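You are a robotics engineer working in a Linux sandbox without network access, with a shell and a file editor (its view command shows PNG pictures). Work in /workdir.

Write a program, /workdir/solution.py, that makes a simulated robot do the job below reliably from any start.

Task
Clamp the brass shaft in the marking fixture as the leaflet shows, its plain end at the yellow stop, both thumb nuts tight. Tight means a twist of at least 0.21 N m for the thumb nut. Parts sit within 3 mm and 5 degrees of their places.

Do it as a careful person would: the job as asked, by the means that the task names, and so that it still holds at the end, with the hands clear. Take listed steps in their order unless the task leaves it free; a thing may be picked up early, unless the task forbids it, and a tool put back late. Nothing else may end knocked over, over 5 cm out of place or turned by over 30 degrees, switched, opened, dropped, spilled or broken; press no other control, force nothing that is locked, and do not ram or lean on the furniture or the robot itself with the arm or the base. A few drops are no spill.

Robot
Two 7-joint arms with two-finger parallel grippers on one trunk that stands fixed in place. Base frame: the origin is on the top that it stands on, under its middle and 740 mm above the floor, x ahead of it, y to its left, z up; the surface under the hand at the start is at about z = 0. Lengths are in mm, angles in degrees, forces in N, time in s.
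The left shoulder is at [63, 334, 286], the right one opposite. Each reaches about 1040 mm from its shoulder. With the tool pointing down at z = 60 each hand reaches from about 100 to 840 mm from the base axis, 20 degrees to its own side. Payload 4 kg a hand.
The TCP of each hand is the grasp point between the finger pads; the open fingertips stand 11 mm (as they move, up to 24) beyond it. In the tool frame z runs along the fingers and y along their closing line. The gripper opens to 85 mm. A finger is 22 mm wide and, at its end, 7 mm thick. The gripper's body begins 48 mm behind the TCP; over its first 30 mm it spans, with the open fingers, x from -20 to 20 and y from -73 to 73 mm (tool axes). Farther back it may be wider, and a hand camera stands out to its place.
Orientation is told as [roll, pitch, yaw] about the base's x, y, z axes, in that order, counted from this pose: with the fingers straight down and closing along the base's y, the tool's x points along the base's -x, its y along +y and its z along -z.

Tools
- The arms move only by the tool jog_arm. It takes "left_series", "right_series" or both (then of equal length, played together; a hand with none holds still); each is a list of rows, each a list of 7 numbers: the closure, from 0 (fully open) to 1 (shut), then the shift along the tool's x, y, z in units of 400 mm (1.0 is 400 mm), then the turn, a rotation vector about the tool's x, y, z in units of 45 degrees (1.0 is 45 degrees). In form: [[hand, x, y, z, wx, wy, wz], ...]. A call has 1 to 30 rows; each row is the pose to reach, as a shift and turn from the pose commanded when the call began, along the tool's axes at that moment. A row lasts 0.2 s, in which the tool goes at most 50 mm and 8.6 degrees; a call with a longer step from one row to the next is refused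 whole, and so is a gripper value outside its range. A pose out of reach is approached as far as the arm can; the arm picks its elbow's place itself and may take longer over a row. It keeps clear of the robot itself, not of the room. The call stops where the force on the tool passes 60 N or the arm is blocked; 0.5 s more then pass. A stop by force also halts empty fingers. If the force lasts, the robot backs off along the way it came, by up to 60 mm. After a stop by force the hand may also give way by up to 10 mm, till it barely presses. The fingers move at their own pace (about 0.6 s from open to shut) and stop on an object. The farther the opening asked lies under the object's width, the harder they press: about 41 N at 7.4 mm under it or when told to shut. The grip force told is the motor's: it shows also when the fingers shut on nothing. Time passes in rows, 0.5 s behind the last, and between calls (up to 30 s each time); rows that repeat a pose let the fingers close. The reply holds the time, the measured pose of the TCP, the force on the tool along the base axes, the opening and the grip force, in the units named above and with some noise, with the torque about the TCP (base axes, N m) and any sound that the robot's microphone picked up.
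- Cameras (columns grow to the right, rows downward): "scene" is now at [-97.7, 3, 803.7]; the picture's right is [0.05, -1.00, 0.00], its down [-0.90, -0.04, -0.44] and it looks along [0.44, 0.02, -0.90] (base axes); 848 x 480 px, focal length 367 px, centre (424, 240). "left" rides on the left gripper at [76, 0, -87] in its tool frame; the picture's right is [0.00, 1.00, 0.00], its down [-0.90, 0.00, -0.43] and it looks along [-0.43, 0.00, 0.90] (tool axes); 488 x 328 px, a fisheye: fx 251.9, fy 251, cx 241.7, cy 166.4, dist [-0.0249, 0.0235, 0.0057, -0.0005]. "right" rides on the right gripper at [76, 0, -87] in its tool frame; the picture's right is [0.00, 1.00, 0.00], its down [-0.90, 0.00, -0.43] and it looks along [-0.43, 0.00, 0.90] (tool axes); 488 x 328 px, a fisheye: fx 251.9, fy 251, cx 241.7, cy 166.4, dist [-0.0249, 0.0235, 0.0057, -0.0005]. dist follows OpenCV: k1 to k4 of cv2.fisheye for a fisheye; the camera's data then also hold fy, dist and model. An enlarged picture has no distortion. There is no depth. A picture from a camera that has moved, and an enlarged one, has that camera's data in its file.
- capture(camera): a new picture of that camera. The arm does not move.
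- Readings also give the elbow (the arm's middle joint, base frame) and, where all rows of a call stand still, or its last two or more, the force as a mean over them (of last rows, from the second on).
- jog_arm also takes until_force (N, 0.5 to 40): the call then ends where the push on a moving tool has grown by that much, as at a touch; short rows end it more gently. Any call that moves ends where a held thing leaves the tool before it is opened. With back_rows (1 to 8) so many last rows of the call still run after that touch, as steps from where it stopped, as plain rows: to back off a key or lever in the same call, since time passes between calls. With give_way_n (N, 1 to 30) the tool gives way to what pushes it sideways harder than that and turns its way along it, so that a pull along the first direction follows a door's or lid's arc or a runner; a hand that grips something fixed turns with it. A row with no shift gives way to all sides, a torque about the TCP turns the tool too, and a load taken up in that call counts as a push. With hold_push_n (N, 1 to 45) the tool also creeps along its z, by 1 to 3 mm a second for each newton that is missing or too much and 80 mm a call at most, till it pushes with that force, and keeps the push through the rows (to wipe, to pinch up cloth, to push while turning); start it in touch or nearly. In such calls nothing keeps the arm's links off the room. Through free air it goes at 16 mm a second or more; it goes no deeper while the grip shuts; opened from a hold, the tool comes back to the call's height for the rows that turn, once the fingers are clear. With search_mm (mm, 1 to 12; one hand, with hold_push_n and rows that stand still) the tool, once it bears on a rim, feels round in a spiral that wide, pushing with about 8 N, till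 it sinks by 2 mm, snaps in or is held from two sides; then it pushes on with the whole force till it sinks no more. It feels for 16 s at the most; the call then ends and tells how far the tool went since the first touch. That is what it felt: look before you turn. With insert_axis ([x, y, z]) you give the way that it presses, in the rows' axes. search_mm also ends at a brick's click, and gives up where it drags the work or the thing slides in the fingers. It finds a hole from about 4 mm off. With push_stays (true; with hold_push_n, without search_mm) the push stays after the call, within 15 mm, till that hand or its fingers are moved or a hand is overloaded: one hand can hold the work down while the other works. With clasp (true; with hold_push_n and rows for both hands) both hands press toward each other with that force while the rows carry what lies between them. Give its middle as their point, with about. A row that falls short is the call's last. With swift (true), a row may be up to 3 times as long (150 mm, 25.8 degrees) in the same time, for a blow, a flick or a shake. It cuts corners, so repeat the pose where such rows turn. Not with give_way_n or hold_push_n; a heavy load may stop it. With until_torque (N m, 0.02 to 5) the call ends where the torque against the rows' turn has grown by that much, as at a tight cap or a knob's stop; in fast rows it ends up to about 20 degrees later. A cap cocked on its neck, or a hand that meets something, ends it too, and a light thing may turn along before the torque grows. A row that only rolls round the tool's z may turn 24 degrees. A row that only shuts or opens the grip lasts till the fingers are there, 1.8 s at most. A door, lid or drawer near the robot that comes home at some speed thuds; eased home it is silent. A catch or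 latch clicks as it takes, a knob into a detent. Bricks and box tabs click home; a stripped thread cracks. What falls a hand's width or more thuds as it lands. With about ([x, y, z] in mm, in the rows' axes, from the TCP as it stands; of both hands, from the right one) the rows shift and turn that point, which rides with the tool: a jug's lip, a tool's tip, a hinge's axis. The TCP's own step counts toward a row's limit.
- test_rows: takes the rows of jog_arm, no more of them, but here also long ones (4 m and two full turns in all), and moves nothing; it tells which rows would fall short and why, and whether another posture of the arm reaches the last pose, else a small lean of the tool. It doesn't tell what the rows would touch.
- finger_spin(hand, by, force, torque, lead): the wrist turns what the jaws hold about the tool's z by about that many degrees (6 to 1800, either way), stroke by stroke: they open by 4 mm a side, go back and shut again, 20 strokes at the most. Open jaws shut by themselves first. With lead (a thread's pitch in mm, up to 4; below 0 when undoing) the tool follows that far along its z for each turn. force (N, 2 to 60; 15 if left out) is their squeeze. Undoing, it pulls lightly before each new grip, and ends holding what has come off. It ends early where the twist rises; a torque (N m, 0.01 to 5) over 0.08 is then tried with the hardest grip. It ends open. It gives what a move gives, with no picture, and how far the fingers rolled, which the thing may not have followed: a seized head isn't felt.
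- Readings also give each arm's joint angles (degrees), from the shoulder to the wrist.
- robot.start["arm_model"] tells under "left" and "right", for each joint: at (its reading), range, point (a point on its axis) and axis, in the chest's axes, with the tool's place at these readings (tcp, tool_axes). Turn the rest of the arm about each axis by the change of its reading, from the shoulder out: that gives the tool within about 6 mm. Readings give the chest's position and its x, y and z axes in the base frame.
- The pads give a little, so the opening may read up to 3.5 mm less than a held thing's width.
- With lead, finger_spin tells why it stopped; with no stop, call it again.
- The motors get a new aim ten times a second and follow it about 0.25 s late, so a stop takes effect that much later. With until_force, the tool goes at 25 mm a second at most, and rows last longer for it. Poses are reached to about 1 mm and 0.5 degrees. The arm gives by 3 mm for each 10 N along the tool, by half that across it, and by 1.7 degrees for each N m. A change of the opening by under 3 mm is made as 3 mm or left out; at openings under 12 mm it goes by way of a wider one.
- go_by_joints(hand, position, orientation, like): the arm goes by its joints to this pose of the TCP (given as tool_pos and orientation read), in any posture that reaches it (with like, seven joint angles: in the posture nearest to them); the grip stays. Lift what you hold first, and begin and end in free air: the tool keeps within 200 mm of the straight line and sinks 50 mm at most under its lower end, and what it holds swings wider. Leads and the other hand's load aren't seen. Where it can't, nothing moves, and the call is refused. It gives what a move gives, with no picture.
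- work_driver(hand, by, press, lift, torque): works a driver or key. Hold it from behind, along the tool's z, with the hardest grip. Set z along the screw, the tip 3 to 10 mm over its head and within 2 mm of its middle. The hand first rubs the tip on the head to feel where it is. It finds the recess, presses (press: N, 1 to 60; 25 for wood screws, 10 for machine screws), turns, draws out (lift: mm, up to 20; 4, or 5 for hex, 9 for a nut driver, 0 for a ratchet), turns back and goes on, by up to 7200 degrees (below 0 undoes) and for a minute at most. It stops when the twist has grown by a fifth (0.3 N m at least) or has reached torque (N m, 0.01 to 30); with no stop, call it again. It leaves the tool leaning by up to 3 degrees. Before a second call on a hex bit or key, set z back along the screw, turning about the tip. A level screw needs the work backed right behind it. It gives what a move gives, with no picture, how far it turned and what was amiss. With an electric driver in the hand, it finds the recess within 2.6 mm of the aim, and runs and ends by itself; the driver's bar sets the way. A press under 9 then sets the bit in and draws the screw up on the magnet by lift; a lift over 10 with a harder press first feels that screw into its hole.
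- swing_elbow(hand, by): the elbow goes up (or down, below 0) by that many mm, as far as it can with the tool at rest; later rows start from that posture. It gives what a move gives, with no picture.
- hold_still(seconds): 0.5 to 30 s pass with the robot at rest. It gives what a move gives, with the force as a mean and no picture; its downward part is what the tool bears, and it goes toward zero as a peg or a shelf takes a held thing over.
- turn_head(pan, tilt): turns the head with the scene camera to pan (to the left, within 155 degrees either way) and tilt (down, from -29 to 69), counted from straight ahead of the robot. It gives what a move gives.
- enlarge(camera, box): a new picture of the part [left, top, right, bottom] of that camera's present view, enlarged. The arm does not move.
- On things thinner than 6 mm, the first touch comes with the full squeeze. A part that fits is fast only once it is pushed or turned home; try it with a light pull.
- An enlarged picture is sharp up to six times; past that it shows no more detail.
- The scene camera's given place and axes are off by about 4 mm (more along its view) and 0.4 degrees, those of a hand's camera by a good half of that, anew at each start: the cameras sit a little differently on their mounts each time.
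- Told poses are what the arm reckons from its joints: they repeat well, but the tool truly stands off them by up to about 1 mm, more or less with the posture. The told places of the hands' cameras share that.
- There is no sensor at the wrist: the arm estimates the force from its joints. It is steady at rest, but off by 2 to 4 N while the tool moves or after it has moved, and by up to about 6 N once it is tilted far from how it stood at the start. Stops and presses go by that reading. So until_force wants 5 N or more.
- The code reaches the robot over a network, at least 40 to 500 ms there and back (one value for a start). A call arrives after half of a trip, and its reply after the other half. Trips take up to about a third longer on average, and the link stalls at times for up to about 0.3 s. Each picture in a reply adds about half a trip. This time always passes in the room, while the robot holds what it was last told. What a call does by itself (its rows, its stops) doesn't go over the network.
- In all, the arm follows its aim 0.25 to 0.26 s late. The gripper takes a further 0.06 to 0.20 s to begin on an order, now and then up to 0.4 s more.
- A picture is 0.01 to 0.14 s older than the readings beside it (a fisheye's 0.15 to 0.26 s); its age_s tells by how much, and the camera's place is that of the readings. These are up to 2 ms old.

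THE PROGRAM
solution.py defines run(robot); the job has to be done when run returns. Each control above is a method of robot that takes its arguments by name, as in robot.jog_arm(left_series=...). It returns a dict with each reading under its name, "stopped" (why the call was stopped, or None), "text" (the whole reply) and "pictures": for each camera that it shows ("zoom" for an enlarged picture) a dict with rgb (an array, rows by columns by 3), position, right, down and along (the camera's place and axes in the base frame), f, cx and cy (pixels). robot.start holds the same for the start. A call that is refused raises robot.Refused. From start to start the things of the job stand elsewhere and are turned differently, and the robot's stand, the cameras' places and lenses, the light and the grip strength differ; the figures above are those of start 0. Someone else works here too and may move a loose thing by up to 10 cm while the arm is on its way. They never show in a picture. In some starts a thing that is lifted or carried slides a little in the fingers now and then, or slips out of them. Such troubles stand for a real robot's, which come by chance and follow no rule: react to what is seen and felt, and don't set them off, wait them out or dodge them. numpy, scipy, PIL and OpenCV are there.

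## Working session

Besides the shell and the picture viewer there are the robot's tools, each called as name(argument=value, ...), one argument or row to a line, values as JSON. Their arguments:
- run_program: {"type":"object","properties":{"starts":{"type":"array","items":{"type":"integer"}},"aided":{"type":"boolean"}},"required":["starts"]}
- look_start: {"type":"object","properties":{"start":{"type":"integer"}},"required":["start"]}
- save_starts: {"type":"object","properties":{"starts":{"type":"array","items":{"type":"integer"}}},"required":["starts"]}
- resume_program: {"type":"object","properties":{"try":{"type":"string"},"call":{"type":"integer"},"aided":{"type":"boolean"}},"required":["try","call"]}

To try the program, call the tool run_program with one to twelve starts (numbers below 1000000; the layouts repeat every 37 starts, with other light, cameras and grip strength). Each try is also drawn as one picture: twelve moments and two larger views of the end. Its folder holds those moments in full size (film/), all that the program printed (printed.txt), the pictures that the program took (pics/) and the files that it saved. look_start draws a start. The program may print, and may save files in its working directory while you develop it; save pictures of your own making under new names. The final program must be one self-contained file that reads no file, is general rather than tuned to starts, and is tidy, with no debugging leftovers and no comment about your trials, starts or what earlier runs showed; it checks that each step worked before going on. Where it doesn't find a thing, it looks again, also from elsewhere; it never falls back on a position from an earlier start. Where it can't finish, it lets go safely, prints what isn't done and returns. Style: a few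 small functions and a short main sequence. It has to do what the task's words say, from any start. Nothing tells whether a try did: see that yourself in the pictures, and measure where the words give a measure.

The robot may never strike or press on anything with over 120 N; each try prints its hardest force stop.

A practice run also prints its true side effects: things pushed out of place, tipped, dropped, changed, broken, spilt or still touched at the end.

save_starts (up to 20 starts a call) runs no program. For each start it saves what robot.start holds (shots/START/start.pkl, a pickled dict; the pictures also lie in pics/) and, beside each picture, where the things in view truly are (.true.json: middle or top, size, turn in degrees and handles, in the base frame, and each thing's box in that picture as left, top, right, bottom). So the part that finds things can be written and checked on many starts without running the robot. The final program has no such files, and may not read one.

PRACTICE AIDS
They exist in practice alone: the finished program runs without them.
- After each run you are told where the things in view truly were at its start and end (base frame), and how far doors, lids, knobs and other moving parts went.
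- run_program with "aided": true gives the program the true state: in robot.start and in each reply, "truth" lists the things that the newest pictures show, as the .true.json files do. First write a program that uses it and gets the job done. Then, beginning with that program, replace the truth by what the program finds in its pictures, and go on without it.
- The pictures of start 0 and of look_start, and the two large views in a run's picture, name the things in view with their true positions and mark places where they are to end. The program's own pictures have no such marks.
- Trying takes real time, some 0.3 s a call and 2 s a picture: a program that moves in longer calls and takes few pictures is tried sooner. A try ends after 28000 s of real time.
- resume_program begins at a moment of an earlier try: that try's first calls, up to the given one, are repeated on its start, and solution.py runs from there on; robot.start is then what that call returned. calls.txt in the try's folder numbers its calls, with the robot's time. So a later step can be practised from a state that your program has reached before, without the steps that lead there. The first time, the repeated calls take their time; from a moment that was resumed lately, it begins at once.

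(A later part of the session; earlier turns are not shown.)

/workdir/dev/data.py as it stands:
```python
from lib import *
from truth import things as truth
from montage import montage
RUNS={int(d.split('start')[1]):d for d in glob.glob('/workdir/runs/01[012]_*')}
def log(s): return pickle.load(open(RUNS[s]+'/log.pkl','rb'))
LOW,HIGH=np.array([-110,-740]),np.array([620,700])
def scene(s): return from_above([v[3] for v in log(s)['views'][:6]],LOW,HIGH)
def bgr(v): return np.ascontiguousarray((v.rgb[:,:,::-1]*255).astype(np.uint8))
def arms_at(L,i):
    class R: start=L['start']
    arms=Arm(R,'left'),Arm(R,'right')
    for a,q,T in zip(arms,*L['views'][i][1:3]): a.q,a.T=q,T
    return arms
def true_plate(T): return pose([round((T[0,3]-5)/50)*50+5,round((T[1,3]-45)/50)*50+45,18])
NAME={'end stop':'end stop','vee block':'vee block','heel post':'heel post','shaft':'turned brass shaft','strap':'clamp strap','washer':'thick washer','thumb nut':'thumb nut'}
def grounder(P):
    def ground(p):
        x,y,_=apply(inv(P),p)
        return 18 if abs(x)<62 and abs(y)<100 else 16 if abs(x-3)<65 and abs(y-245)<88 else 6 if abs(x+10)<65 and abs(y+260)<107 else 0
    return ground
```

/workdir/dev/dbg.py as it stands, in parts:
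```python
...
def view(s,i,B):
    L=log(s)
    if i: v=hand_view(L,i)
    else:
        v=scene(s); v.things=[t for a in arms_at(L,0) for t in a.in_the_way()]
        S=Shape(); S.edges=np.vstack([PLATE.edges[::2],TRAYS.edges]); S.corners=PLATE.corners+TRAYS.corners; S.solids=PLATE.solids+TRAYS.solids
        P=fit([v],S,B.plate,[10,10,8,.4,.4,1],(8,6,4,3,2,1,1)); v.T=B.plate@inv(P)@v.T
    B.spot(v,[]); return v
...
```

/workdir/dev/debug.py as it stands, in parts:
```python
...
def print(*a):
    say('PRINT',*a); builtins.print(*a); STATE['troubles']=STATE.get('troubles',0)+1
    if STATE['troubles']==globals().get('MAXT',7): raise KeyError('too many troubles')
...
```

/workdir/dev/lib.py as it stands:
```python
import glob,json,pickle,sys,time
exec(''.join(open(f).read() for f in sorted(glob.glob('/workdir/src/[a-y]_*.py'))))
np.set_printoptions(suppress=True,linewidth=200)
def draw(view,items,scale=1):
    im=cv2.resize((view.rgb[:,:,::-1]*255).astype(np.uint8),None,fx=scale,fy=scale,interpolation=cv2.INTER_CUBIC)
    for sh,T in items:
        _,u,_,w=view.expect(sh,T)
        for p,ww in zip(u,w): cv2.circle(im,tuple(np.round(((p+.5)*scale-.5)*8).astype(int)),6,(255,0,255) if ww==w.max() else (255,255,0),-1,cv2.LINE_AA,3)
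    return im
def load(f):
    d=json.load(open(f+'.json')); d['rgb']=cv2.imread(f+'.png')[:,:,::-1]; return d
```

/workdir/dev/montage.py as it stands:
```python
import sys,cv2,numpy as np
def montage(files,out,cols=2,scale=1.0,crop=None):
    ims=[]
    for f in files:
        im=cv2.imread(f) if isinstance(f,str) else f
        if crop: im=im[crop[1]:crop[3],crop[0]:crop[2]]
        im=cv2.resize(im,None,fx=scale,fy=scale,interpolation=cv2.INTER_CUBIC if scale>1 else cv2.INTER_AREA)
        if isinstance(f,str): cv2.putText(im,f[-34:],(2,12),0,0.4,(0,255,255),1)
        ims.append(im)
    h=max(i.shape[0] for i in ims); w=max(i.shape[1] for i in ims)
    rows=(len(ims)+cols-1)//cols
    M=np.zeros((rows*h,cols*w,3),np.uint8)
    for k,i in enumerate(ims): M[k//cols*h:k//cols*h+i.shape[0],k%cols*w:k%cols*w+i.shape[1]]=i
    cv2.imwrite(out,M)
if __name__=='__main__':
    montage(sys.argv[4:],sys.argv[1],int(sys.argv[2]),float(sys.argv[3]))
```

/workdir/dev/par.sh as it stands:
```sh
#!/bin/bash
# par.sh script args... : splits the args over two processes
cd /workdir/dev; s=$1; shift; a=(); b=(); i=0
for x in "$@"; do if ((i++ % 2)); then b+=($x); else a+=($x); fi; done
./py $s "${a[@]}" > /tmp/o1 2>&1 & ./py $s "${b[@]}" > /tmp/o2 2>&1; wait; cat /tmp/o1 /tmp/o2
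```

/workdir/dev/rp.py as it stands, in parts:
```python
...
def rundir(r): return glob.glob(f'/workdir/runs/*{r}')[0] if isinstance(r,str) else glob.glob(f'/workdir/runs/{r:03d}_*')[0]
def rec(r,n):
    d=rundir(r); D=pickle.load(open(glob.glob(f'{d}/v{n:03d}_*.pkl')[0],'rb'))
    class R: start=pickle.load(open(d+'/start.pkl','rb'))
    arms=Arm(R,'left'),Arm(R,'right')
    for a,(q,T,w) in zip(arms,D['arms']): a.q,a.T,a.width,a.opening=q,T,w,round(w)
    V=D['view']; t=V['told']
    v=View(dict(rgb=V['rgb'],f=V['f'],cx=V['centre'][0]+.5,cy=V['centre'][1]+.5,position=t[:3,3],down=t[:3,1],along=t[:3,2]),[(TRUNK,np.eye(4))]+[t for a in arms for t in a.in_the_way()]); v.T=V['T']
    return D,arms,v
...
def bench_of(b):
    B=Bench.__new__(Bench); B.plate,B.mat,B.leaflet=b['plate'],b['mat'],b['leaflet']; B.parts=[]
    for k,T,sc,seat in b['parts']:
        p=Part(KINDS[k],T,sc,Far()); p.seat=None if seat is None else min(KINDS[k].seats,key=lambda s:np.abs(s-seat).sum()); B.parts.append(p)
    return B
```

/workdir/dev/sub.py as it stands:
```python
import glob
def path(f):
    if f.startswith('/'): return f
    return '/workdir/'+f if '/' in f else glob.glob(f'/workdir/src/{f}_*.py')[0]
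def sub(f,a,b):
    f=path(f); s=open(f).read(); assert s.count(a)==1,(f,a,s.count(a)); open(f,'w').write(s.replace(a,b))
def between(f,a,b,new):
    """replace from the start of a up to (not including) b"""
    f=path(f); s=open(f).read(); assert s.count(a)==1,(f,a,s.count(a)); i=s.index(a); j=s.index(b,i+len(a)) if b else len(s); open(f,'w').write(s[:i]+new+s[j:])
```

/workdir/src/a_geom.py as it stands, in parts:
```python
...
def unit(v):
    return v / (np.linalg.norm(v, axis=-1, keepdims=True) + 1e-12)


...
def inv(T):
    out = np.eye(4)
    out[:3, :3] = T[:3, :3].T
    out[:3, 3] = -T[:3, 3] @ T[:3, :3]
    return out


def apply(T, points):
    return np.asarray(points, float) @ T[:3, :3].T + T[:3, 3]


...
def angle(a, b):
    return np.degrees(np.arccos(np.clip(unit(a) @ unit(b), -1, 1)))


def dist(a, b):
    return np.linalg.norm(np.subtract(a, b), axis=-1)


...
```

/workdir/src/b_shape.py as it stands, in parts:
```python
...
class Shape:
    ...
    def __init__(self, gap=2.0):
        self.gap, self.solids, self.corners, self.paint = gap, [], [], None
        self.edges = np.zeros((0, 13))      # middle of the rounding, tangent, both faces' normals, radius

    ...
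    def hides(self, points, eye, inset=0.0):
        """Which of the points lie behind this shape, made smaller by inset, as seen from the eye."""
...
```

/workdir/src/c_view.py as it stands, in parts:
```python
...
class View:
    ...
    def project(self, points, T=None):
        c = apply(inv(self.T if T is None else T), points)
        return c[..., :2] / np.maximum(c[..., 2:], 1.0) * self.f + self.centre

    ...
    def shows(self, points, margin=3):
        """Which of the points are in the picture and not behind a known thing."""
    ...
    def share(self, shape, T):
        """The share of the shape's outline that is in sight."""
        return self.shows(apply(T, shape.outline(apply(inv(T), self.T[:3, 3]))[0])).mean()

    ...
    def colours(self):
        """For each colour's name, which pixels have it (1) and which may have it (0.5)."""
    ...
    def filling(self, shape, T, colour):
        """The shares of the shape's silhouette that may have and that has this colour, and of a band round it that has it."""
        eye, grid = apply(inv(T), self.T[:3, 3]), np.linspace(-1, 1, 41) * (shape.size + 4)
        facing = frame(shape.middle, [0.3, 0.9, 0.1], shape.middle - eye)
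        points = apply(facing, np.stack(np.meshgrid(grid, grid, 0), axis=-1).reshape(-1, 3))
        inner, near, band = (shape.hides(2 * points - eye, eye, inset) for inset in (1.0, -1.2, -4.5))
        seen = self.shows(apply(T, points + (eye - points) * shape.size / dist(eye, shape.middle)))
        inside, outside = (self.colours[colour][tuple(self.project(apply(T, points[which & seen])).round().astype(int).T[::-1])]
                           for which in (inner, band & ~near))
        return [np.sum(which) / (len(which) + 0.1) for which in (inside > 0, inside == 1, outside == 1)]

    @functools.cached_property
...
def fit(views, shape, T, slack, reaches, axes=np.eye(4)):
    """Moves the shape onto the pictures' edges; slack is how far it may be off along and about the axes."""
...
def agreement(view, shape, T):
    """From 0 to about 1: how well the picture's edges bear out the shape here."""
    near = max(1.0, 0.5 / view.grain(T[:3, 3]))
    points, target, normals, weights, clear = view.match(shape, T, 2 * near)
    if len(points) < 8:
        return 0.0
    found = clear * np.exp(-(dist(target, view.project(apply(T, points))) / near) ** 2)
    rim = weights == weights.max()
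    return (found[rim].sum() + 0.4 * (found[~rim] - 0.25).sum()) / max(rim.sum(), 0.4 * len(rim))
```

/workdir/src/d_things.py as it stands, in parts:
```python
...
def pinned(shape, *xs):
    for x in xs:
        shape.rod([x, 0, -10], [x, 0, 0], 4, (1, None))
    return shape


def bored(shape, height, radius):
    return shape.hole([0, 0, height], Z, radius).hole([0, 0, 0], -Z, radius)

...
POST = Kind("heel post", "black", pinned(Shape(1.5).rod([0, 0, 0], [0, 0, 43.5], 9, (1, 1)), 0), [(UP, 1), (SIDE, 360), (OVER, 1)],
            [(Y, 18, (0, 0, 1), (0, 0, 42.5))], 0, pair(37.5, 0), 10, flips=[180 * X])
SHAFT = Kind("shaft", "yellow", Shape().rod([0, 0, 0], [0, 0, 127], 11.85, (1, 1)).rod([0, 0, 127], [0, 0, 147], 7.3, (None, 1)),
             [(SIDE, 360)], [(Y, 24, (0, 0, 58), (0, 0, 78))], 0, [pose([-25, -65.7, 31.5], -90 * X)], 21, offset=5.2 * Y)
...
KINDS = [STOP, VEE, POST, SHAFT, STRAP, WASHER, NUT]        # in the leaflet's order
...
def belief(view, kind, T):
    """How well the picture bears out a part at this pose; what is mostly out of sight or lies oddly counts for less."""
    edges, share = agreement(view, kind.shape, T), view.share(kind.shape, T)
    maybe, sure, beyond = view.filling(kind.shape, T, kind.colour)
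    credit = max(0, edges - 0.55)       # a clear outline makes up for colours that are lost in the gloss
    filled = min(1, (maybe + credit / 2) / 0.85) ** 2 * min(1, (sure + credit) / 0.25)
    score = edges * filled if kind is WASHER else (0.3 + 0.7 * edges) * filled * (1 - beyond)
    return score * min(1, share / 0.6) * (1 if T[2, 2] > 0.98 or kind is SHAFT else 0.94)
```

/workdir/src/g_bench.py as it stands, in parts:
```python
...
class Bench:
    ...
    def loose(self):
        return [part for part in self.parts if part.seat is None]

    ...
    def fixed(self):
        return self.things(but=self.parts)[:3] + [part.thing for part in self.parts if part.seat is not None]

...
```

```bash
cd /workdir; cp -r src old/src_c6; dev/py - <<'E'
from sub import *
sub('b',"self.gap, self.solids, self.corners, self.paint = gap, [], [], None","self.gap, self.solids, self.corners, self.paint, self.pinned = gap, [], [], None, False")
sub('d',"""(1, None))
    return shape


def bored""","""(1, None))
    shape.pinned = True
    return shape


def bored""")
sub('c',"""    rim = weights == weights.max()
    return (found[rim].sum() + 0.4 * (found[~rim] - 0.25).sum()) / max(rim.sum(), 0.4 * len(rim))
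""","""    pins = shape.pinned & (points[:, 2] < -0.2)     # they show poorly, but they alone tell which way up a block is
    rim = (weights == weights.max()) & ~pins
    hints = np.where(pins, 0.8 * (np.minimum(found, 0.7) - 0.16), 0.4 * (found - 0.25))
    return (found[rim].sum() + hints[~rim].sum()) / max(rim.sum(), 0.4 * len(rim))
""")
E
cd dev; for k in stop post vee; do ./py flips.py $k 025_start5 025_start3 025_start2 025_start9 024_start0 024_start7 2>&1 | cut -c1-220 | head -40; done
```

```text
t5 4 d222 true 0 | T0 b0.88 g-6 | T90 b0.82 p46:0.05 g-7 | T180 b0.78 p72:0.04 g-6 | T90 b0.82 p42:0.07 g-7
t5 5 d165 true 0 | T0 b0.91 g-6 | T90 b0.88 p43:0.10 g-7 | T180 b0.84 p72:0.09 g-6 | T90 b0.88 p43:0.11 g-7
t5 9 d258 true 92 | T96 b0.81 p14:0.24 g-18 | T88 b0.82 p8:0.61 g-18 | T84 b0.76 p64:0.04 g-17 | T92 b0.85 p69:0.24 g-18
t5 10 d189 true 92 | T96 b0.73 p17:0.02 g-6 | T88 b0.74 p44:0.06 g-7 | T84 b0.73 p64:0.03 g-11 | T92 b0.79 p45:0.29 g-2
t5 11 d142 true 92 | T96 b0.74 p4:0.51 g-16 | T88 b0.73 p42:0.10 g-9 | T84 b0.76 p68:0.11 g-16 | T92 b0.78 p42:0.36 g-1
t5 14 d209 true 90 | T0 b0.93 g-13 | T90 b0.86 p37:0.10 g-4 | T180 b0.85 p72:0.08 g-3 | T90 b0.89 p32:0.32 g-4
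t5 15 d217 true 90 | T0 b0.90 g-10 | T90 b0.82 p44:0.05 g-2 | T180 b0.80 p72:0.04 g-0 | T90 b0.85 p44:0.24 g-2
t5 16 d157 true 90 | T1 b0.88 g-10 | T90 b0.78 p43:0.08 g-1 | T179 b0.81 p72:0.09 g-0 | T90 b0.83 p43:0.38 g-1
t5 17 d215 true 90 | T0 b0.88 g-10 | T90 b0.80 p44:0.04 g-1 | T180 b0.78 p72:0.04 g-0 | T90 b0.83 p44:0.23 g-2
t5 18 d159 true 90 | T1 b0.88 g-10 | T90 b0.78 p43:0.07 g-1 | T179 b0.82 p72:0.09 g-0 | T90 b0.82 p43:0.34 g-1
t5 22 d209 true 90 | T1 b0.92 p4:0.07 g-11 | T91 b0.85 p16:0.03 g-1 | T179 b0.81 p72:0.05 g-1 | T89 b0.92 p62:0.28 g-1
t5 23 d155 true 90 | T1 b0.91 p6:0.37 g-11 | T91 b0.85 p7:0.02 g-0 | T179 b0.83 p66:0.10 g-1 | T89 b1.01 p65:0.61 g-0
t3 4 d243 true 90 | T90 b0.83 p44:0.32 g-4 | T90 b0.82 p46:0.08 g-4 | T92 b0.76 p47:0.09 g-4 | T88 b0.84 p44:0.12 g-5
t3 5 d178 true 90 | T90 b0.88 p40:0.31 g-3 | T91 b0.82 p46:0.09 g-4 | T92 b0.76 p46:0.12 g-3 | T89 b0.83 p44:0.13 g-4
t3 8 d162 true 0 | T0 b0.94 p20:0.25 g1 | T90 b0.83 p43:0.11 g10 | T180 b0.86 p63:0.09 g11 | T90 b0.82 p43:0.06 g10
t3 9 d165 true 0 | T1 b0.96 g0 | T90 b0.85 p41:0.13 g9 | T180 b0.89 p72:0.10 g10 | T90 b0.87 p32:0.09 g9
t2 4 d227 true 0 | T1 b0.97 g-1 | T90 b0.87 p37:0.05 g8 | T179 b0.86 p72:0.03 g9 | T90 b0.87 p39:0.06 g8
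t2 5 d166 true 0 | T1 b0.96 g-0 | T90 b0.88 p41:0.09 g9 | T180 b0.86 p72:0.12 g10 | T90 b0.88 p41:0.10 g9
t9 5 d229 true 0 | T1 b0.91 g-1 | T89 b0.84 p44:0.06 g8 | T179 b0.81 p72:0.05 g9 | T91 b0.84 p33:0.06 g-6
t9 6 d172 true 0 | T1 b0.94 g-0 | T90 b0.87 p43:0.09 g9 | T179 b0.84 p72:0.05 g10 | T90 b0.87 p37:0.10 g-5
t0 4 d225 true 0 | T0 b0.94 g1 | T90 b0.86 p38:0.05 g9 | T180 b0.84 p72:0.04 g11 | T90 b0.86 p39:0.06 g9
t0 5 d165 true 0 | T1 b0.91 g1 | T90 b0.85 p40:0.08 g9 | T180 b0.83 p72:0.13 g10 | T90 b0.85 p41:0.09 g9
t7 4 d216 true 0 | T0 b0.92 g-1 | T90 b0.84 p44:0.09 g8 | T180 b0.83 p72:0.05 g9 | T90 b0.83 p44:0.06 g8
t7 5 d158 true 0 | T0 b0.92 g-0 | T90 b0.86 p43:0.14 g9 | T180 b0.85 p72:0.10 g10 | T90 b0.84 p43:0.09 g9
t5 5 d223 true 90 | T90 b0.83 p41:0.47 g0 | T90 b0.75 p17:0.02 g0
t5 9 d178 true 90 | T90 b0.69 p11:0.39 g-1 | T90 b0.70 p44:0.12 g-1
t5 15 d239 true 0 | T0 b0.94 p9:0.11 g-0 | T180 b0.87 p24:0.07 g10
t5 17 d237 true 0 | T0 b0.94 p10:0.14 g-0 | T179 b0.87 p26:0.09 g9
t5 28 d219 true 90 | T89 b0.66 p26:0.04 g-1 | T90 b0.76 p40:0.56 g-0
t5 40 d220 true 0 | T0 b0.82 g-1 | T179 b0.77 p48:0.15 g9
t5 41 d163 true 0 | T0 b0.93 p2:0.26 g-0 | T180 b0.85 p48:0.07 g10
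t5 49 d177 true 90 | T90 b0.67 p11:0.34 g-2 | T90 b0.69 p44:0.08 g-2
t5 50 d142 true 90 | T90 b0.77 g-0 | T90 b0.79 p48:0.11 g-0
t3 4 d235 true 0 | T0 b0.86 g-0 | T179 b0.79 p48:0.16 g10
t3 20 d216 true 0 | T0 b0.73 g6 | T180 b0.71 p48:0.11 g16
t3 26 d227 true 0 | T0 b0.86 g1 | T179 b0.78 p48:0.12 g10
t3 28 d186 true 0 | T0 b0.89 p8:0.06 g0 | T179 b0.84 p45:0.13 g10
t3 30 d186 true 0 | T0 b0.87 p8:0.07 g-0 | T179 b0.82 p45:0.11 g10
t3 31 d217 true 0 | T0 b0.87 g1 | T180 b0.82 p48:0.17 g11
t3 33 d185 true 0 | T0 b0.88 p8:0.10 g-0 | T179 b0.82 p45:0.12 g10
t3 34 d217 true 0 | T0 b0.88 g1 | T180 b0.83 p48:0.18 g11
t3 36 d186 true 0 | T0 b0.89 p8:0.09 g-0 | T180 b0.83 p45:0.14 g10
t3 38 d190 true 0 | T1 b0.88 p9:0.08 g-0 | T179 b0.81 p45:0.08 g9
t3 39 d142 true 0 | T1 b0.97 p17:0.71 g1 | T179 b0.85 p42:0.07 g11
t3 48 d215 true 0 | T0 b0.88 g1 | T180 b0.82 p48:0.16 g11
t3 57 d215 true 0 | T0 b0.88 g0 | T180 b0.82 p48:0.16 g10
t3 62 d216 true 0 | T0 b0.87 g1 | T180 b0.82 p48:0.17 g11
t3 67 d215 true 0 | T0 b0.88 g1 | T180 b0.83 p48:0.18 g11
t3 72 d215 true 0 | T0 b0.87 g1 | T180 b0.82 p48:0.18 g11
t3 77 d243 true 0 | T0 b0.84 g2 | T180 b0.78 p48:0.08 g12
t3 78 d179 true 0 | T0 b0.87 g1 | T180 b0.83 p48:0.18 g11
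t2 22 d226 true 0 | T0 b0.85 g-1 | T180 b0.78 p48:0.12 g9
t2 23 d166 true 0 | T0 b0.90 p2:0.05 g-1 | T180 b0.84 p48:0.12 g9
t2 27 d190 true 0 | T2 b0.80 g-13 | T178 b0.78 p48:0.22 g-3
t2 30 d185 true 0 | T2 b0.84 g-13 | T178 b0.78 p48:0.10 g-3
t2 32 d219 true 0 | T0 b0.92 g-1 | T180 b0.86 p48:0.18 g9
t2 33 d161 true 0 | T0 b0.97 p5:0.46 g-0 | T180 b0.89 p48:0.10 g10
t9 23 d218 true 0 | T0 b0.89 g0 | T179 b0.81 p48:0.13 g10
t9 24 d160 true 0 | T0 b0.98 p1:0.08 g0 | T180 b0.93 p48:0.13 g10
t9 32 d228 true 0 | T1 b0.77 g-0 | T179 b0.69 p48:0.07 g10
t9 37 d227 true 0 | T1 b0.78 g-1 | T179 b0.71 p48:0.11 g9
t9 42 d228 true 0 | T1 b0.78 g-1 | T179 b0.70 p48:0.09 g9
t9 47 d226 true 0 | T1 b0.78 g-0 | T179 b0.69 p48:0.07 g9
t9 52 d227 true 0 | T1 b0.79 g-1 | T179 b0.69 p48:0.07 g9
t5 4 d249 true 0 | T0 b0.92 p3:0.75 g-1 | T179 b0.57 p72:0.07 g9
t5 10 d253 true 0 | T1 b0.82 p27:0.09 g1 | T178 b0.47 p63:0.11 g10
t5 28 d231 true 0 | T2 b0.91 g0 | T178 b0.56 p72:0.12 g9
t5 29 d180 true 0 | T1 b0.96 p8:0.42 g0 | T180 b0.59 p68:0.11 g10
t5 34 d224 true 0 | T1 b0.88 p1:0.18 g-0 | T179 b0.73 p72:0.05 g9
t5 35 d168 true 0 | T1 b0.91 p4:0.51 g-0 | T179 b0.71 p72:0.11 g9
t3 8 d251 true 0 | T0 b0.70 p33:0.03 g1 | T178 b0.40 p60:0.05 g9
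t3 14 d233 true 0 | T1 b0.90 g0 | T178 b0.58 p72:0.14 g9
t3 15 d177 true 0 | T0 b0.96 p8:0.57 g1 | T180 b0.61 p68:0.12 g11
t3 20 d234 true 0 | T1 b0.81 g-1 | T180 b0.59 p72:0.07 g9
t3 21 d169 true 0 | T1 b0.82 g-0 | T179 b0.61 p72:0.16 g9
t2 10 d242 true 0 | T1 b0.78 g-1 | T180 b0.60 p72:0.22 g8
t2 11 d178 true 0 | T0 b0.81 g0 | T179 b0.57 p72:0.22 g9
t2 16 d224 true 0 | T0 b0.91 p1:0.53 g-1 | T180 b0.71 p72:0.05 g8
t2 17 d167 true 0 | T0 b0.92 p4:0.40 g0 | T179 b0.70 p72:0.13 g9
t9 11 d228 true 0 | T1 b0.89 g0 | T178 b0.54 p72:0.13 g9
t9 12 d175 true 0 | T0 b0.99 p8:0.49 g1 | T180 b0.60 p68:0.12 g11
t9 17 d223 true 0 | T0 b0.91 g-1 | T179 b0.71 p72:0.08 g8
t9 18 d163 true 0 | T1 b0.93 p2:0.36 g0 | T179 b0.72 p72:0.11 g10
t0 10 d244 true 0 | T4 b0.69 g-3 | T174 b0.59 p72:0.10 g7
t0 11 d175 true 0 | T1 b0.74 g-1 | T178 b0.51 p72:0.15 g8
t0 16 d231 true 0 | T0 b0.87 g-1 | T180 b0.68 p72:0.11 g9
t0 17 d171 true 0 | T0 b0.91 g-0 | T180 b0.69 p72:0.15 g9
t7 10 d243 true 0 | T3 b0.66 g-7 | T176 b0.56 p72:0.15 g3
t7 11 d167 true 0 | T0 b0.78 g-0 | T179 b0.52 p72:0.22 g7
t7 16 d224 true 0 | T0 b0.88 g-1 | T179 b0.71 p72:0.12 g7
t7 17 d166 true 0 | T1 b0.89 p2:0.42 g-0 | T179 b0.72 p72:0.17 g9
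```

```bash
cd /workdir/dev; cat > flips2.py <<'E'
from rp import *
def pin_ev(v,kind,T):
    xs=(0,) if kind is POST else (-12.5,12.5)
    eye=apply(inv(T),v.T[:3,3]); axis=np.array([[x,0,z] for x in xs for z in np.linspace(-9,-2,8)])
    sight=unit(eye-axis); side=unit(np.cross(sight,Z))
    out=[]
    for offs in ((-2.5,-1.2,0,1.2,2.5),(-7,-6,6,7)):
        P=np.vstack([axis+o*side+5*sight for o in offs])
        P=P[~kind.shape.hides(P,eye,0.0)]
        if len(P): P=P[v.shows(apply(T,P))]
        if not len(P): out.append((0,0)); continue
        u=v.project(apply(T,P)).round().astype(int)
        out.append((len(P),v.colours['grey'][u[:,1],u[:,0]].mean()))
    return out
if __name__=='__main__':
  want=[k for k in KINDS if sys.argv[1] in k.name][0]
  for r in sys.argv[2:]:
    last=None
    for f in sorted(glob.glob(rundir(r)+'/v*_spot.pkl')):
        n=int(f.split('/')[-1][1:4]); D,arms,v=rec(r,n)
        if v.T[2,3]>300: continue
        B=bench_of(D['after']); v.things=v.robot+B.fixed()
        for p in B.loose():
            if p.kind is not want or dist(v.T[:3,3],p.middle)>260 or v.share(want.shape,p.T)<0.8: continue
            if last is not None and dist(last,v.T[:3,3])<20: continue
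            last=v.T[:3,3]
            t=min((t for t in D['truth'] if want.name.split()[-1] in t['name']),key=lambda t:dist(t['centre'],p.middle))
            out=[]
            for fl in want.flips:
                T=fit([v],want.shape,p.T@fl,[5,5,5,4,4,10],(5,4,3,2,1,1,.5)); (n1,a),(n2,b)=pin_ev(v,want,T)
                out.append(f"T{angle(T[:3,2],Z):.0f} b{belief(v,want,T):.2f} {n1}:{a:.2f}/{b:.2f}")
            print(r[-2:],n,'true',t['tilt'],'|',' | '.join(out))
E
for k in stop post; do ./py flips2.py $k 025_start5 025_start3 025_start2 025_start9 024_start0 024_start7 2>&1 | cut -c1-220 | head -50; done
```

```text
t5 4 true 0 | T0 b0.88 0:0.00/0.00 | T90 b0.82 79:0.03/0.00 | T180 b0.78 40:0.00/0.11 | T90 b0.82 70:0.84/0.72
t5 5 true 0 | T0 b0.91 0:0.00/0.00 | T90 b0.88 77:0.00/0.00 | T180 b0.84 50:0.00/0.08 | T90 b0.88 73:0.79/0.72
t5 9 true 92 | T96 b0.81 13:0.54/0.73 | T88 b0.82 0:0.00/0.90 | T84 b0.76 80:0.50/0.48 | T92 b0.85 59:0.76/0.06
t5 10 true 92 | T96 b0.73 7:0.14/0.50 | T88 b0.74 80:0.16/0.25 | T84 b0.73 80:0.52/0.58 | T92 b0.79 80:1.00/0.25
t5 11 true 92 | T96 b0.74 0:0.00/0.00 | T88 b0.73 71:0.38/0.36 | T84 b0.76 50:0.76/0.70 | T92 b0.78 76:0.82/0.27
t5 14 true 90 | T0 b0.93 0:0.00/0.00 | T90 b0.86 56:0.00/0.00 | T180 b0.85 40:0.00/0.00 | T90 b0.89 48:1.00/0.07
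t5 15 true 90 | T0 b0.90 0:0.00/0.00 | T90 b0.82 77:0.00/0.00 | T180 b0.80 40:0.00/0.02 | T90 b0.85 73:1.00/0.11
t5 16 true 90 | T1 b0.88 0:0.00/0.00 | T90 b0.78 76:0.00/0.00 | T179 b0.81 50:0.00/0.00 | T90 b0.83 73:0.79/0.00
t5 17 true 90 | T0 b0.88 0:0.00/0.00 | T90 b0.80 75:0.00/0.02 | T180 b0.78 40:0.00/0.00 | T90 b0.83 75:1.00/0.13
t5 18 true 90 | T1 b0.88 0:0.00/0.00 | T90 b0.78 76:0.00/0.00 | T179 b0.82 50:0.00/0.02 | T90 b0.82 73:0.79/0.00
t5 22 true 90 | T1 b0.92 0:0.00/0.00 | T91 b0.85 12:0.00/0.00 | T179 b0.81 45:0.00/0.00 | T89 b0.92 80:1.00/0.00
t5 23 true 90 | T1 b0.91 0:0.00/0.00 | T91 b0.85 0:0.00/0.00 | T179 b0.83 70:0.07/0.05 | T89 b1.01 72:0.72/0.00
t3 4 true 90 | T90 b0.83 80:0.99/0.02 | T90 b0.82 80:0.00/0.00 | T92 b0.76 80:0.00/0.00 | T88 b0.84 80:0.00/0.00
t3 5 true 90 | T90 b0.88 70:1.00/0.00 | T91 b0.82 80:0.00/0.00 | T92 b0.76 80:0.00/0.00 | T89 b0.83 80:0.00/0.00
t3 8 true 0 | T0 b0.94 4:0.00/0.00 | T90 b0.83 80:0.00/0.00 | T180 b0.86 80:0.04/0.03 | T90 b0.82 80:0.00/0.00
t3 9 true 0 | T1 b0.96 0:0.00/0.00 | T90 b0.85 66:0.00/0.00 | T180 b0.89 40:0.00/0.00 | T90 b0.87 70:0.01/0.00
t2 4 true 0 | T1 b0.97 0:0.00/0.00 | T90 b0.87 75:0.00/0.02 | T179 b0.86 40:0.00/0.00 | T90 b0.87 70:0.00/0.00
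t2 5 true 0 | T1 b0.96 0:0.00/0.00 | T90 b0.88 69:0.01/0.00 | T180 b0.86 40:0.00/0.00 | T90 b0.88 69:0.01/0.00
t9 5 true 0 | T1 b0.91 0:0.00/0.00 | T89 b0.84 75:0.00/0.00 | T179 b0.81 40:0.00/0.06 | T91 b0.84 77:0.05/0.00
t9 6 true 0 | T1 b0.94 0:0.00/0.00 | T90 b0.87 76:0.00/0.00 | T179 b0.84 50:0.00/0.02 | T90 b0.87 76:0.04/0.00
t0 4 true 0 | T0 b0.94 0:0.00/0.00 | T90 b0.86 71:0.01/0.00 | T180 b0.84 40:0.00/0.00 | T90 b0.86 70:0.01/0.00
t0 5 true 0 | T1 b0.91 0:0.00/0.00 | T90 b0.85 69:0.01/0.00 | T180 b0.83 40:0.00/0.03 | T90 b0.85 71:0.00/0.00
t7 4 true 0 | T0 b0.92 0:0.00/0.00 | T90 b0.84 75:0.01/0.00 | T180 b0.83 40:0.00/0.00 | T90 b0.83 75:0.00/0.00
t7 5 true 0 | T0 b0.92 0:0.00/0.00 | T90 b0.86 75:0.00/0.00 | T180 b0.85 50:0.00/0.02 | T90 b0.84 75:0.00/0.02
t5 5 true 90 | T90 b0.83 40:0.70/0.03 | T90 b0.75 15:0.00/0.00
t5 9 true 90 | T90 b0.69 0:0.00/1.00 | T90 b0.70 35:0.00/0.00
t5 15 true 0 | T0 b0.94 0:0.00/0.00 | T180 b0.87 16:0.31/0.31
t5 28 true 90 | T89 b0.66 30:0.00/0.00 | T90 b0.76 40:1.00/0.00
t5 40 true 0 | T0 b0.82 0:0.00/0.00 | T179 b0.77 20:0.00/0.00
t5 41 true 0 | T0 b0.93 0:0.00/0.00 | T180 b0.85 20:0.00/0.03
t5 49 true 90 | T90 b0.67 0:0.00/1.00 | T90 b0.69 35:0.00/0.00
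t5 50 true 90 | T90 b0.77 0:0.00/0.00 | T90 b0.79 20:0.00/0.00
t3 4 true 0 | T0 b0.86 0:0.00/0.00 | T179 b0.79 20:1.00/0.56
t3 20 true 0 | T0 b0.73 0:0.00/0.00 | T180 b0.71 20:0.00/0.00
t3 26 true 0 | T0 b0.86 0:0.00/0.00 | T179 b0.78 20:1.00/0.81
t3 28 true 0 | T0 b0.89 0:0.00/0.00 | T179 b0.84 30:0.50/0.69
t3 31 true 0 | T0 b0.87 0:0.00/0.00 | T180 b0.82 20:1.00/0.72
t3 33 true 0 | T0 b0.88 0:0.00/0.00 | T179 b0.82 30:0.40/0.78
t3 34 true 0 | T0 b0.88 0:0.00/0.00 | T180 b0.83 20:1.00/0.78
t3 36 true 0 | T0 b0.89 0:0.00/0.00 | T180 b0.83 30:0.40/0.75
t3 38 true 0 | T1 b0.88 0:0.00/0.00 | T179 b0.81 30:0.43/0.72
t3 39 true 0 | T1 b0.97 8:0.00/0.00 | T179 b0.85 40:0.75/1.00
t3 48 true 0 | T0 b0.88 0:0.00/0.00 | T180 b0.82 20:1.00/0.75
t3 77 true 0 | T0 b0.84 0:0.00/0.00 | T180 b0.78 20:1.00/0.88
t3 78 true 0 | T0 b0.87 0:0.00/0.00 | T180 b0.83 20:0.00/0.00
t2 22 true 0 | T0 b0.85 0:0.00/0.00 | T180 b0.78 20:0.00/0.00
t2 23 true 0 | T0 b0.90 0:0.00/0.00 | T180 b0.84 20:0.00/0.06
t2 27 true 0 | T2 b0.80 0:0.00/0.00 | T178 b0.78 20:1.00/1.00
t2 32 true 0 | T0 b0.92 0:0.00/0.00 | T180 b0.86 20:1.00/0.59
t2 33 true 0 | T0 b0.97 0:0.00/0.00 | T180 b0.89 25:0.04/0.00
t9 23 true 0 | T0 b0.89 0:0.00/0.00 | T179 b0.81 20:1.00/0.78
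t9 24 true 0 | T0 b0.98 0:0.00/0.00 | T180 b0.93 20:1.00/0.56
t9 32 true 0 | T1 b0.77 0:0.00/0.00 | T179 b0.69 20:1.00/0.97
t9 62 true 0 | T2 b0.58 0:0.00/0.00 | T178 b0.51 20:1.00/1.00
t9 63 true 0 | T0 b0.84 0:0.00/0.00 | T179 b0.77 20:1.00/1.00
t0 22 true 0 | T0 b0.90 0:0.00/0.00 | T180 b0.82 20:0.00/0.00
t0 23 true 0 | T0 b0.97 0:0.00/0.00 | T180 b0.89 20:0.00/0.09
t0 28 true 0 | T0 b0.78 0:0.00/0.00 | T180 b0.73 20:1.00/0.88
t0 29 true 0 | T0 b0.88 0:0.00/0.00 | T180 b0.84 20:1.00/0.62
t7 27 true 0 | T1 b0.87 0:0.00/0.00 | T179 b0.81 20:0.00/0.00
t7 28 true 0 | T0 b0.90 0:0.00/0.00 | T180 b0.82 24:0.00/0.00
t7 37 true 0 | T1 b0.86 0:0.00/0.00 | T179 b0.79 20:0.00/0.00
t7 38 true 0 | T0 b0.95 0:0.00/0.00 | T180 b0.88 24:0.00/0.00
```

```bash
cd /workdir; dev/py - <<'E'
from sub import *
sub('b',"self.gap, self.solids, self.corners, self.paint, self.pinned = gap, [], [], None, False","self.gap, self.solids, self.corners, self.paint, self.pins = gap, [], [], None, []")
sub('d',"""(1, None))
    shape.pinned = True
""","""(1, None))
        shape.pins += [[x, 0, -depth] for depth in range(2, 10)]
""")
sub('c',"pins = shape.pinned & (points","pins = bool(shape.pins) & (points")
sub('c',"""        inside, outside = (self.colours[colour][tuple(self.project(apply(T, points[which & seen])).round().astype(int).T[::-1])]
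                           for which in (inner, band & ~near))
        return [np.sum(which) / (len(which) + 0.1) for which in (inside > 0, inside == 1, outside == 1)]
""","""        inside, outside = (self.has(colour, apply(T, points[which & seen])) for which in (inner, band & ~near))
        return [np.sum(which) / (len(which) + 0.1) for which in (inside > 0, inside == 1, outside == 1)]

    def has(self, colour, points):
        return self.colours[colour][tuple(self.project(points).round().astype(int).T[::-1])]

    def steel(self, shape, T):
        \"\"\"From -1 to 1: how plainly there is steel where the shape's pins would show, and none beside them.\"\"\"
        eye = apply(inv(T), self.T[:3, 3])
        sight, found = unit(eye - shape.middle), []
        for offsets in ((-2.5, -1.2, 0, 1.2, 2.5), (-7, -6, 6, 7)):
            points = np.vstack([shape.pins + 5 * sight + offset * unit(np.cross(sight, Z)) for offset in offsets])
            found.append(self.has("grey", apply(T, points[self.shows(apply(T, points)) & ~shape.hides(points, eye)])))
        on, beside = (np.sum(grey == 1) / (len(grey) + 0.1) for grey in found)
        return (on * max(0, 1 - 2 * beside) - 0.8 * (1 - on)) * min(1, len(found[0]) / 25)
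""")
sub('d',"""    return score * min(1, share / 0.6) * (1 if T[2, 2] > 0.98 or kind is SHAFT else 0.94)
""","""    if kind.shape.pins:     # they tell which way up it is, and can't be sunk in the mat
        score *= 1 + 0.15 * view.steel(kind.shape, T) - np.clip(-0.03 * (apply(T, kind.shape.pieces)[..., 2].min() + 4), 0, 0.15)
    return score * min(1, share / 0.6) * (1 if T[2, 2] > 0.98 or kind is SHAFT else 0.94)
""")
E
cd dev; for k in stop post; do ./py flips2.py $k 025_start5 025_start3 025_start2 025_start9 024_start0 024_start7 2>&1 | sed -E 's/ [0-9]+:[0-9.]+\/[0-9.]+//g' | head -36; done; cat det1.sh; head -40 det1.py; ls benches | head -50
```

```text
t5 4 true 0 | T0 b0.88 | T90 b0.72 | T180 b0.68 | T90 b0.81
t5 5 true 0 | T0 b0.91 | T90 b0.77 | T180 b0.74 | T90 b0.85
t5 9 true 92 | T96 b0.79 | T88 b0.82 | T84 b0.71 | T92 b0.93
t5 10 true 92 | T96 b0.72 | T88 b0.69 | T84 b0.69 | T92 b0.84
t5 11 true 92 | T96 b0.74 | T88 b0.69 | T84 b0.74 | T92 b0.79
t5 14 true 90 | T0 b0.79 | T90 b0.75 | T180 b0.75 | T90 b1.00
t5 15 true 90 | T0 b0.77 | T90 b0.72 | T180 b0.70 | T90 b0.95
t5 16 true 90 | T1 b0.75 | T90 b0.69 | T179 b0.71 | T90 b0.91
t5 17 true 90 | T0 b0.75 | T90 b0.70 | T180 b0.69 | T90 b0.93
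t5 18 true 90 | T1 b0.75 | T90 b0.69 | T179 b0.72 | T90 b0.90
t5 22 true 90 | T1 b0.78 | T91 b0.79 | T179 b0.73 | T89 b1.04
t5 23 true 90 | T1 b0.78 | T91 b0.85 | T179 b0.74 | T89 b1.07
t3 4 true 90 | T90 b0.94 | T90 b0.72 | T92 b0.67 | T88 b0.74
t3 5 true 90 | T90 b1.01 | T91 b0.72 | T92 b0.67 | T89 b0.73
t3 8 true 0 | T0 b0.89 | T90 b0.73 | T180 b0.77 | T90 b0.72
t3 9 true 0 | T1 b0.96 | T90 b0.75 | T180 b0.78 | T90 b0.76
t2 4 true 0 | T1 b0.97 | T90 b0.77 | T179 b0.76 | T90 b0.76
t2 5 true 0 | T1 b0.96 | T90 b0.78 | T180 b0.76 | T90 b0.78
t9 5 true 0 | T1 b0.91 | T89 b0.74 | T179 b0.72 | T91 b0.76
t9 6 true 0 | T1 b0.94 | T90 b0.76 | T179 b0.74 | T90 b0.78
t0 4 true 0 | T0 b0.94 | T90 b0.76 | T180 b0.74 | T90 b0.76
t0 5 true 0 | T1 b0.91 | T90 b0.75 | T180 b0.73 | T90 b0.75
t7 4 true 0 | T0 b0.92 | T90 b0.74 | T180 b0.73 | T90 b0.73
t7 5 true 0 | T0 b0.92 | T90 b0.76 | T180 b0.75 | T90 b0.74
t5 5 true 90 | T90 b0.85 | T90 b0.68
t5 9 true 90 | T90 b0.69 | T90 b0.61
t5 15 true 0 | T0 b0.94 | T180 b0.82
t5 28 true 90 | T89 b0.58 | T90 b0.87
t5 40 true 0 | T0 b0.82 | T179 b0.69
t5 41 true 0 | T0 b0.93 | T180 b0.78
t5 49 true 90 | T90 b0.67 | T90 b0.60
t5 50 true 90 | T90 b0.77 | T90 b0.71
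t3 4 true 0 | T0 b0.86 | T179 b0.79
t3 20 true 0 | T0 b0.73 | T180 b0.64
t3 26 true 0 | T0 b0.86 | T179 b0.78
t3 28 true 0 | T0 b0.89 | T179 b0.80
t3 31 true 0 | T0 b0.87 | T180 b0.82
t3 33 true 0 | T0 b0.88 | T179 b0.79
t3 34 true 0 | T0 b0.88 | T180 b0.83
t3 36 true 0 | T0 b0.89 | T180 b0.80
t3 38 true 0 | T1 b0.88 | T179 b0.77
t3 39 true 0 | T1 b0.90 | T179 b0.84
t3 48 true 0 | T0 b0.88 | T180 b0.82
t3 77 true 0 | T0 b0.84 | T180 b0.78
t3 78 true 0 | T0 b0.87 | T180 b0.77
t2 22 true 0 | T0 b0.85 | T180 b0.70
t2 23 true 0 | T0 b0.90 | T180 b0.76
t2 27 true 0 | T2 b0.80 | T178 b0.78
t2 32 true 0 | T0 b0.92 | T180 b0.86
t2 33 true 0 | T0 b0.97 | T180 b0.80
t9 23 true 0 | T0 b0.89 | T179 b0.81
t9 24 true 0 | T0 b0.98 | T180 b0.93
t9 32 true 0 | T1 b0.77 | T179 b0.69
t9 62 true 0 | T2 b0.50 | T178 b0.51
t9 63 true 0 | T0 b0.84 | T179 b0.77
t0 22 true 0 | T0 b0.90 | T180 b0.74
t0 23 true 0 | T0 b0.97 | T180 b0.81
t0 28 true 0 | T0 b0.78 | T180 b0.73
t0 29 true 0 | T0 b0.88 | T180 b0.84
t7 27 true 0 | T1 b0.87 | T179 b0.74
cd /workdir/dev; export OMP_NUM_THREADS=1 OPENBLAS_NUM_THREADS=1; (python3 det1.py $1 > /tmp/o1 &  python3 det1.py $2 > /tmp/o2; wait); cat /tmp/o1 /tmp/o2 | sed -E 's/ x-?0\.[0-3][0-9]//g; s/ [0-9.]+s$//' | tr '\n' '|' | sed -E 's/\| +/ | /g; s/\|([0-9])/\n\1/g'
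from data import *
for s in map(int,sys.argv[1:]):
    t0=time.time(); L=log(s); v=scene(s); arms=arms_at(L,0)
    v.things=[(TRUNK,np.eye(4))]+[t for a in arms for t in a.in_the_way()]
    P=find_plate(v); t1=time.time()
    S=Shape(); S.edges=np.vstack([PLATE.edges[::2],TRAYS.edges]); S.corners=PLATE.corners+TRAYS.corners; S.solids=PLATE.solids+TRAYS.solids
    P=fit([v],S,P,[10,10,8,.4,.4,1],(4,3,2,1,1)); TP=true_plate(P); v.T=TP@inv(P)@v.T
    mat=find_mat(v); LF=find_leaflet(v,TP,mat); tr=truth(s)
    tl=[t for t in tr if 'leaf' in t['name']][0]
    print(s) or 0 and (s,'leaflet',(apply(LF,[96,0,133])-tl['centre']).round(),(turn_of(LF)[2]-90-tl['yaw']).round(1),np.round(agreement(v,LEAFLET,LF),2),'plate',np.round(agreement(v,PLATE,TP),2),round(t1-t0,1),round(time.time()-t1,1))
    v.things+=[(LEAFLET,LF),(PLATE,TP)]; items=[]
    for k in KINDS:
        t0=time.time(); f=search(v,k,grounder(TP),lambda p:on_mat(mat,p),[(PLATE,TP),(TRAYS,TP)]); out=[]
        for sc,T in sorted(f,key=lambda f:-f[0]):
            c=apply(T,k.shape.middle); t=min((t for t in tr if t['name']==NAME[k.name]),key=lambda t:dist(t['centre'],c))
            if dist(t['centre'],c)<15: out.append(f"{sc:.2f}[{dist(t['centre'],c):.0f}mm T{angle(T[:3,2],Z):.0f}/{t['tilt']}]"); items.append((k.shape,T))
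            else: out.append(f"x{sc:.2f}"+(str(c.round()[:2]) if sc>.4 else ''))
        print('   ',k.name.split()[-1],*out,f'{time.time()-t0:.1f}s')
    th=v.things; v.things=[]
    cv2.imwrite(f'/tmp/det{s}.png',draw(v,items+[(PLATE,TP),(TRAYS,TP),(LEAFLET,LF)]+th))
bench0.pkl
bench1.pkl
bench11.pkl
bench13.pkl
bench14.pkl
bench15.pkl
bench16.pkl
bench2.pkl
bench20.pkl
bench21.pkl
bench23.pkl
bench24.pkl
bench25.pkl
bench26.pkl
bench27.pkl
bench29.pkl
bench30.pkl
bench33.pkl
bench34.pkl
bench35.pkl
bench4.pkl
bench5.pkl
bench7.pkl
bench9.pkl
```

```bash
cd /workdir/dev; ./py flips.py nut 025_start2 025_start9 024_start0 | head -50; ./par.sh plan1.py 0 1 2 4 5 7 9 11 13 14 15 16 20 21 23 24 25 26 27 29 30 33 34 35 2>&1 | cut -c1-260
```

```text
t2 68 d251 true 180 | T1 b0.80 g-1 | T179 b0.70 g2
t2 68 d232 true 0 | T1 b0.76 g2 | T179 b0.52 g2
t2 69 d172 true 0 | T1 b0.90 g2 | T179 b0.59 g3
t2 74 d196 true 180 | T1 b0.76 g-2 | T180 b0.63 g1
t2 75 d152 true 180 | T179 b0.80 g1 | T1 b0.78 g-3
t9 69 d234 true 90 | T89 b0.66 g1 | T91 b0.62 g-0
t9 74 d233 true 90 | T90 b0.71 g1 | T88 b0.68 g1
t9 92 d207 true 90 | T90 b0.73 g1 | T90 b0.71 g1
t9 104 d225 true 0 | T1 b0.81 g3 | T180 b0.51 g4
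t9 104 d226 true 90 | T90 b0.70 g2 | T89 b0.65 g2
t9 105 d167 true 0 | T0 b0.90 g2 | T178 b0.58 g3
t9 110 d208 true 90 | T90 b0.75 g2 | T91 b0.67 g1
t9 111 d152 true 90 | T91 b0.78 g1 | T90 b0.77 g1
t9 114 d176 true 90 | T89 b0.83 g1 | T91 b0.81 g0
t9 115 d245 true 90 | T89 b0.73 g1 | T86 b0.43 g3
t9 116 d177 true 90 | T90 b0.88 g0 | T90 b0.68 g0
t9 117 d233 true 90 | T89 b0.71 g1 | T91 b0.71 g1
t9 118 d180 true 90 | T88 b0.80 g1 | T85 b0.48 g4
t9 119 d176 true 90 | T90 b0.90 g0 | T90 b0.69 g0
t9 120 d141 true 90 | T90 b0.68 g-1 | T91 b0.56 g-1
t9 137 d245 true 90 | T89 b0.73 g2 | T91 b0.66 g2
t9 138 d165 true 90 | T90 b0.88 g2 | T90 b0.82 g2
t9 141 d191 true 90 | T91 b0.85 g2 | T89 b0.80 g2
t9 142 d169 true 90 | T90 b0.88 g3 | T89 b0.83 g3
t9 145 d190 true 90 | T91 b0.86 g2 | T88 b0.74 g2
t9 146 d180 true 90 | T90 b0.89 g2 | T89 b0.48 g-1
t9 149 d155 true 0 | T0 b0.90 g1 | T178 b0.53 g4
t9 150 d173 true 0 | T1 b0.88 g2 | T179 b0.58 g3
t0 35 d239 true 0 | T1 b0.53 g1 | T179 b0.28 g1
t0 56 d260 true 0 | T0 b0.99 g2 | T180 b0.70 g6
t0 63 d230 true 0 | T1 b0.66 g3 | T179 b0.47 g5
t0 69 d233 true 0 | T0 b0.74 g-0 | T180 b0.53 g2
t0 70 d172 true 0 | T0 b0.77 g1 | T180 b0.55 g4
t0 75 d232 true 0 | T0 b0.76 g2 | T179 b0.53 g4
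t0 76 d171 true 0 | T0 b0.89 g2 | T180 b0.63 g5
0 block:l40 c7.9 L15/15
2 block:l40 c8.1 L15/15 | nut>T0-0:l27 c3.9 L23/23
5 block:r40 c7.9 L15/15 | post:l18 c6.8 L52/38 | strap:r22 c5.0 L23/23 | nut>T0-0:r27 c3.7 L23/23 | nut>T0-0:l27 c4.0 L22/23
9 block:r40 c8.0 L15/15 | strap:l22 c5.4 L30/30 | washer:r22 c5.1 L15/15 | nut>T90-0:r27 c2.9 L54/38
13 block:l40 c8.0 L15/15 | shaft:r24 c5.8 L15/21 | washer:r22 c5.1 L15/15 | nut>T90-90:r27 c3.1 L7/8 | nut>T90-0:l27 c-0.6 L45/45 | nut>T0-0:r27 c3.5 L23/23
15 block:l40 c8.3 L15/15 | nut>T0-0:l27 c3.7 L15/15
20 stop>T90-90:r40 c4.1 L0/0 | stop>T90-0:r40 c0.6 L45/45 | block:r40 c7.9 L15/15
23 stop>T90-90:r40 c3.5 L0/0 | stop:r40 c7.1 L53/38 | block:l40 c8.2 L15/15 | nut>T0-0:r27 c3.2 L15/15 | nut>T90-90:r27 c3.9 L0/0 | nut>T90-0:l27 c-0.7 L45/45
25 stop>T90-0:l40 c0.9 L30/60 | post>T0-0:l18 c3.2 L8/8 | block:r40 c8.1 L15/15 | strap:r22 c5.2 L30/30 | nut>T0-0:l27 c3.7 L15/15
27 stop>T90-90:r40 c5.0 L0/0 | stop:r40 c5.9 L45/45 | block:r40 c8.4 L15/15 | post:l18 c3.5 L30/30 | nut>T90-0:r27 c-0.3 L52/38
30 block:r40 c10.0 L38/38 | block:r20 c5.9 L30/30 | post:l18 c8.0 L45/45 | strap:l22 c5.3 L15/15
34 block:r40 c8.2 L15/15 | post:r18 c3.2 L23/23 | nut>T90-0:r27 c1.2 L53/38 | nut>T0-0:l27 c3.3 L15/15
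1 block:r40 c8.2 L15/15 | strap>T0-0:r22 c8.0 L52/53 | nut>T28-0:r27 c1.7 L2/30 | nut>T0-0:r27 c3.6 L22/23
4 block:l40 c7.9 L15/15 | shaft:l24 c4.1 L22/23 | washer:r22 c5.2 L15/15 | nut>T0-0:r27 c3.5 L22/23 | nut>T0-0:r27 c4.1 L30/30
7 block:l40 c8.0 L15/15 | washer:r22 c5.1 L15/15
11 block:l40 c8.0 L15/15 | post:r18 c7.4 L52/38
14 block:l40 c8.1 L15/15 | shaft:r24 c5.9 L17/8 | strap>T0-0:l22 c7.3 L45/45 | washer:r22 c5.1 L15/15 | nut>T0-0:r27 c3.1 L15/15
16 stop>T0-0:l20 c5.2 L37/38 | block:r40 c8.0 L15/15 | post>T90-90:l18 c3.2 L0/0 | post:l18 c6.9 L53/38 | strap:r22 c7.5 L30/30 | nut>T0-0:r27 c4.2 L30/30
21 block:l40 c8.2 L15/15 | post>T90-90:r18 c3.7 L0/0 | post:r18 c6.3 L45/45 | !!strapstrap(385.4 -236.4 7.5 T0 s0.76) | !!thumb nutnut(402.1 -213.8 7.5 T0 s0.69)
24 stop>T90-90:l40 c3.8 L0/0 | stop:r40 c7.2 L30/60 | block:r40 c7.9 L15/15 | washer:l22 c5.4 L15/15 | nut>T90-0:r27 c2.9 L54/38 | nut>T0-0:r27 c4.2 L30/30
26 block:l40 c7.9 L15/15 | shaft:l24 c4.1 L22/23 | washer:r22 c5.3 L30/30 | nut>T23-0:r27 c2.4 L10/30 | nut>T0-0:r27 c4.0 L30/30
29 block:r40 c8.0 L15/15 | nut>T0-0:r27 c3.1 L15/15 | nut>T0-0:r27 c3.2 L15/15
33 stop>T90-90:r40 c3.8 L0/0 | stop:l40 c5.9 L45/45 | block:r40 c8.7 L15/15
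35 block:r40 c8.1 L15/15 | block:l20 c6.3 L45/45 | post:r18 c4.5 L23/23 | nut>T0-0:l27 c4.5 L23/23
```

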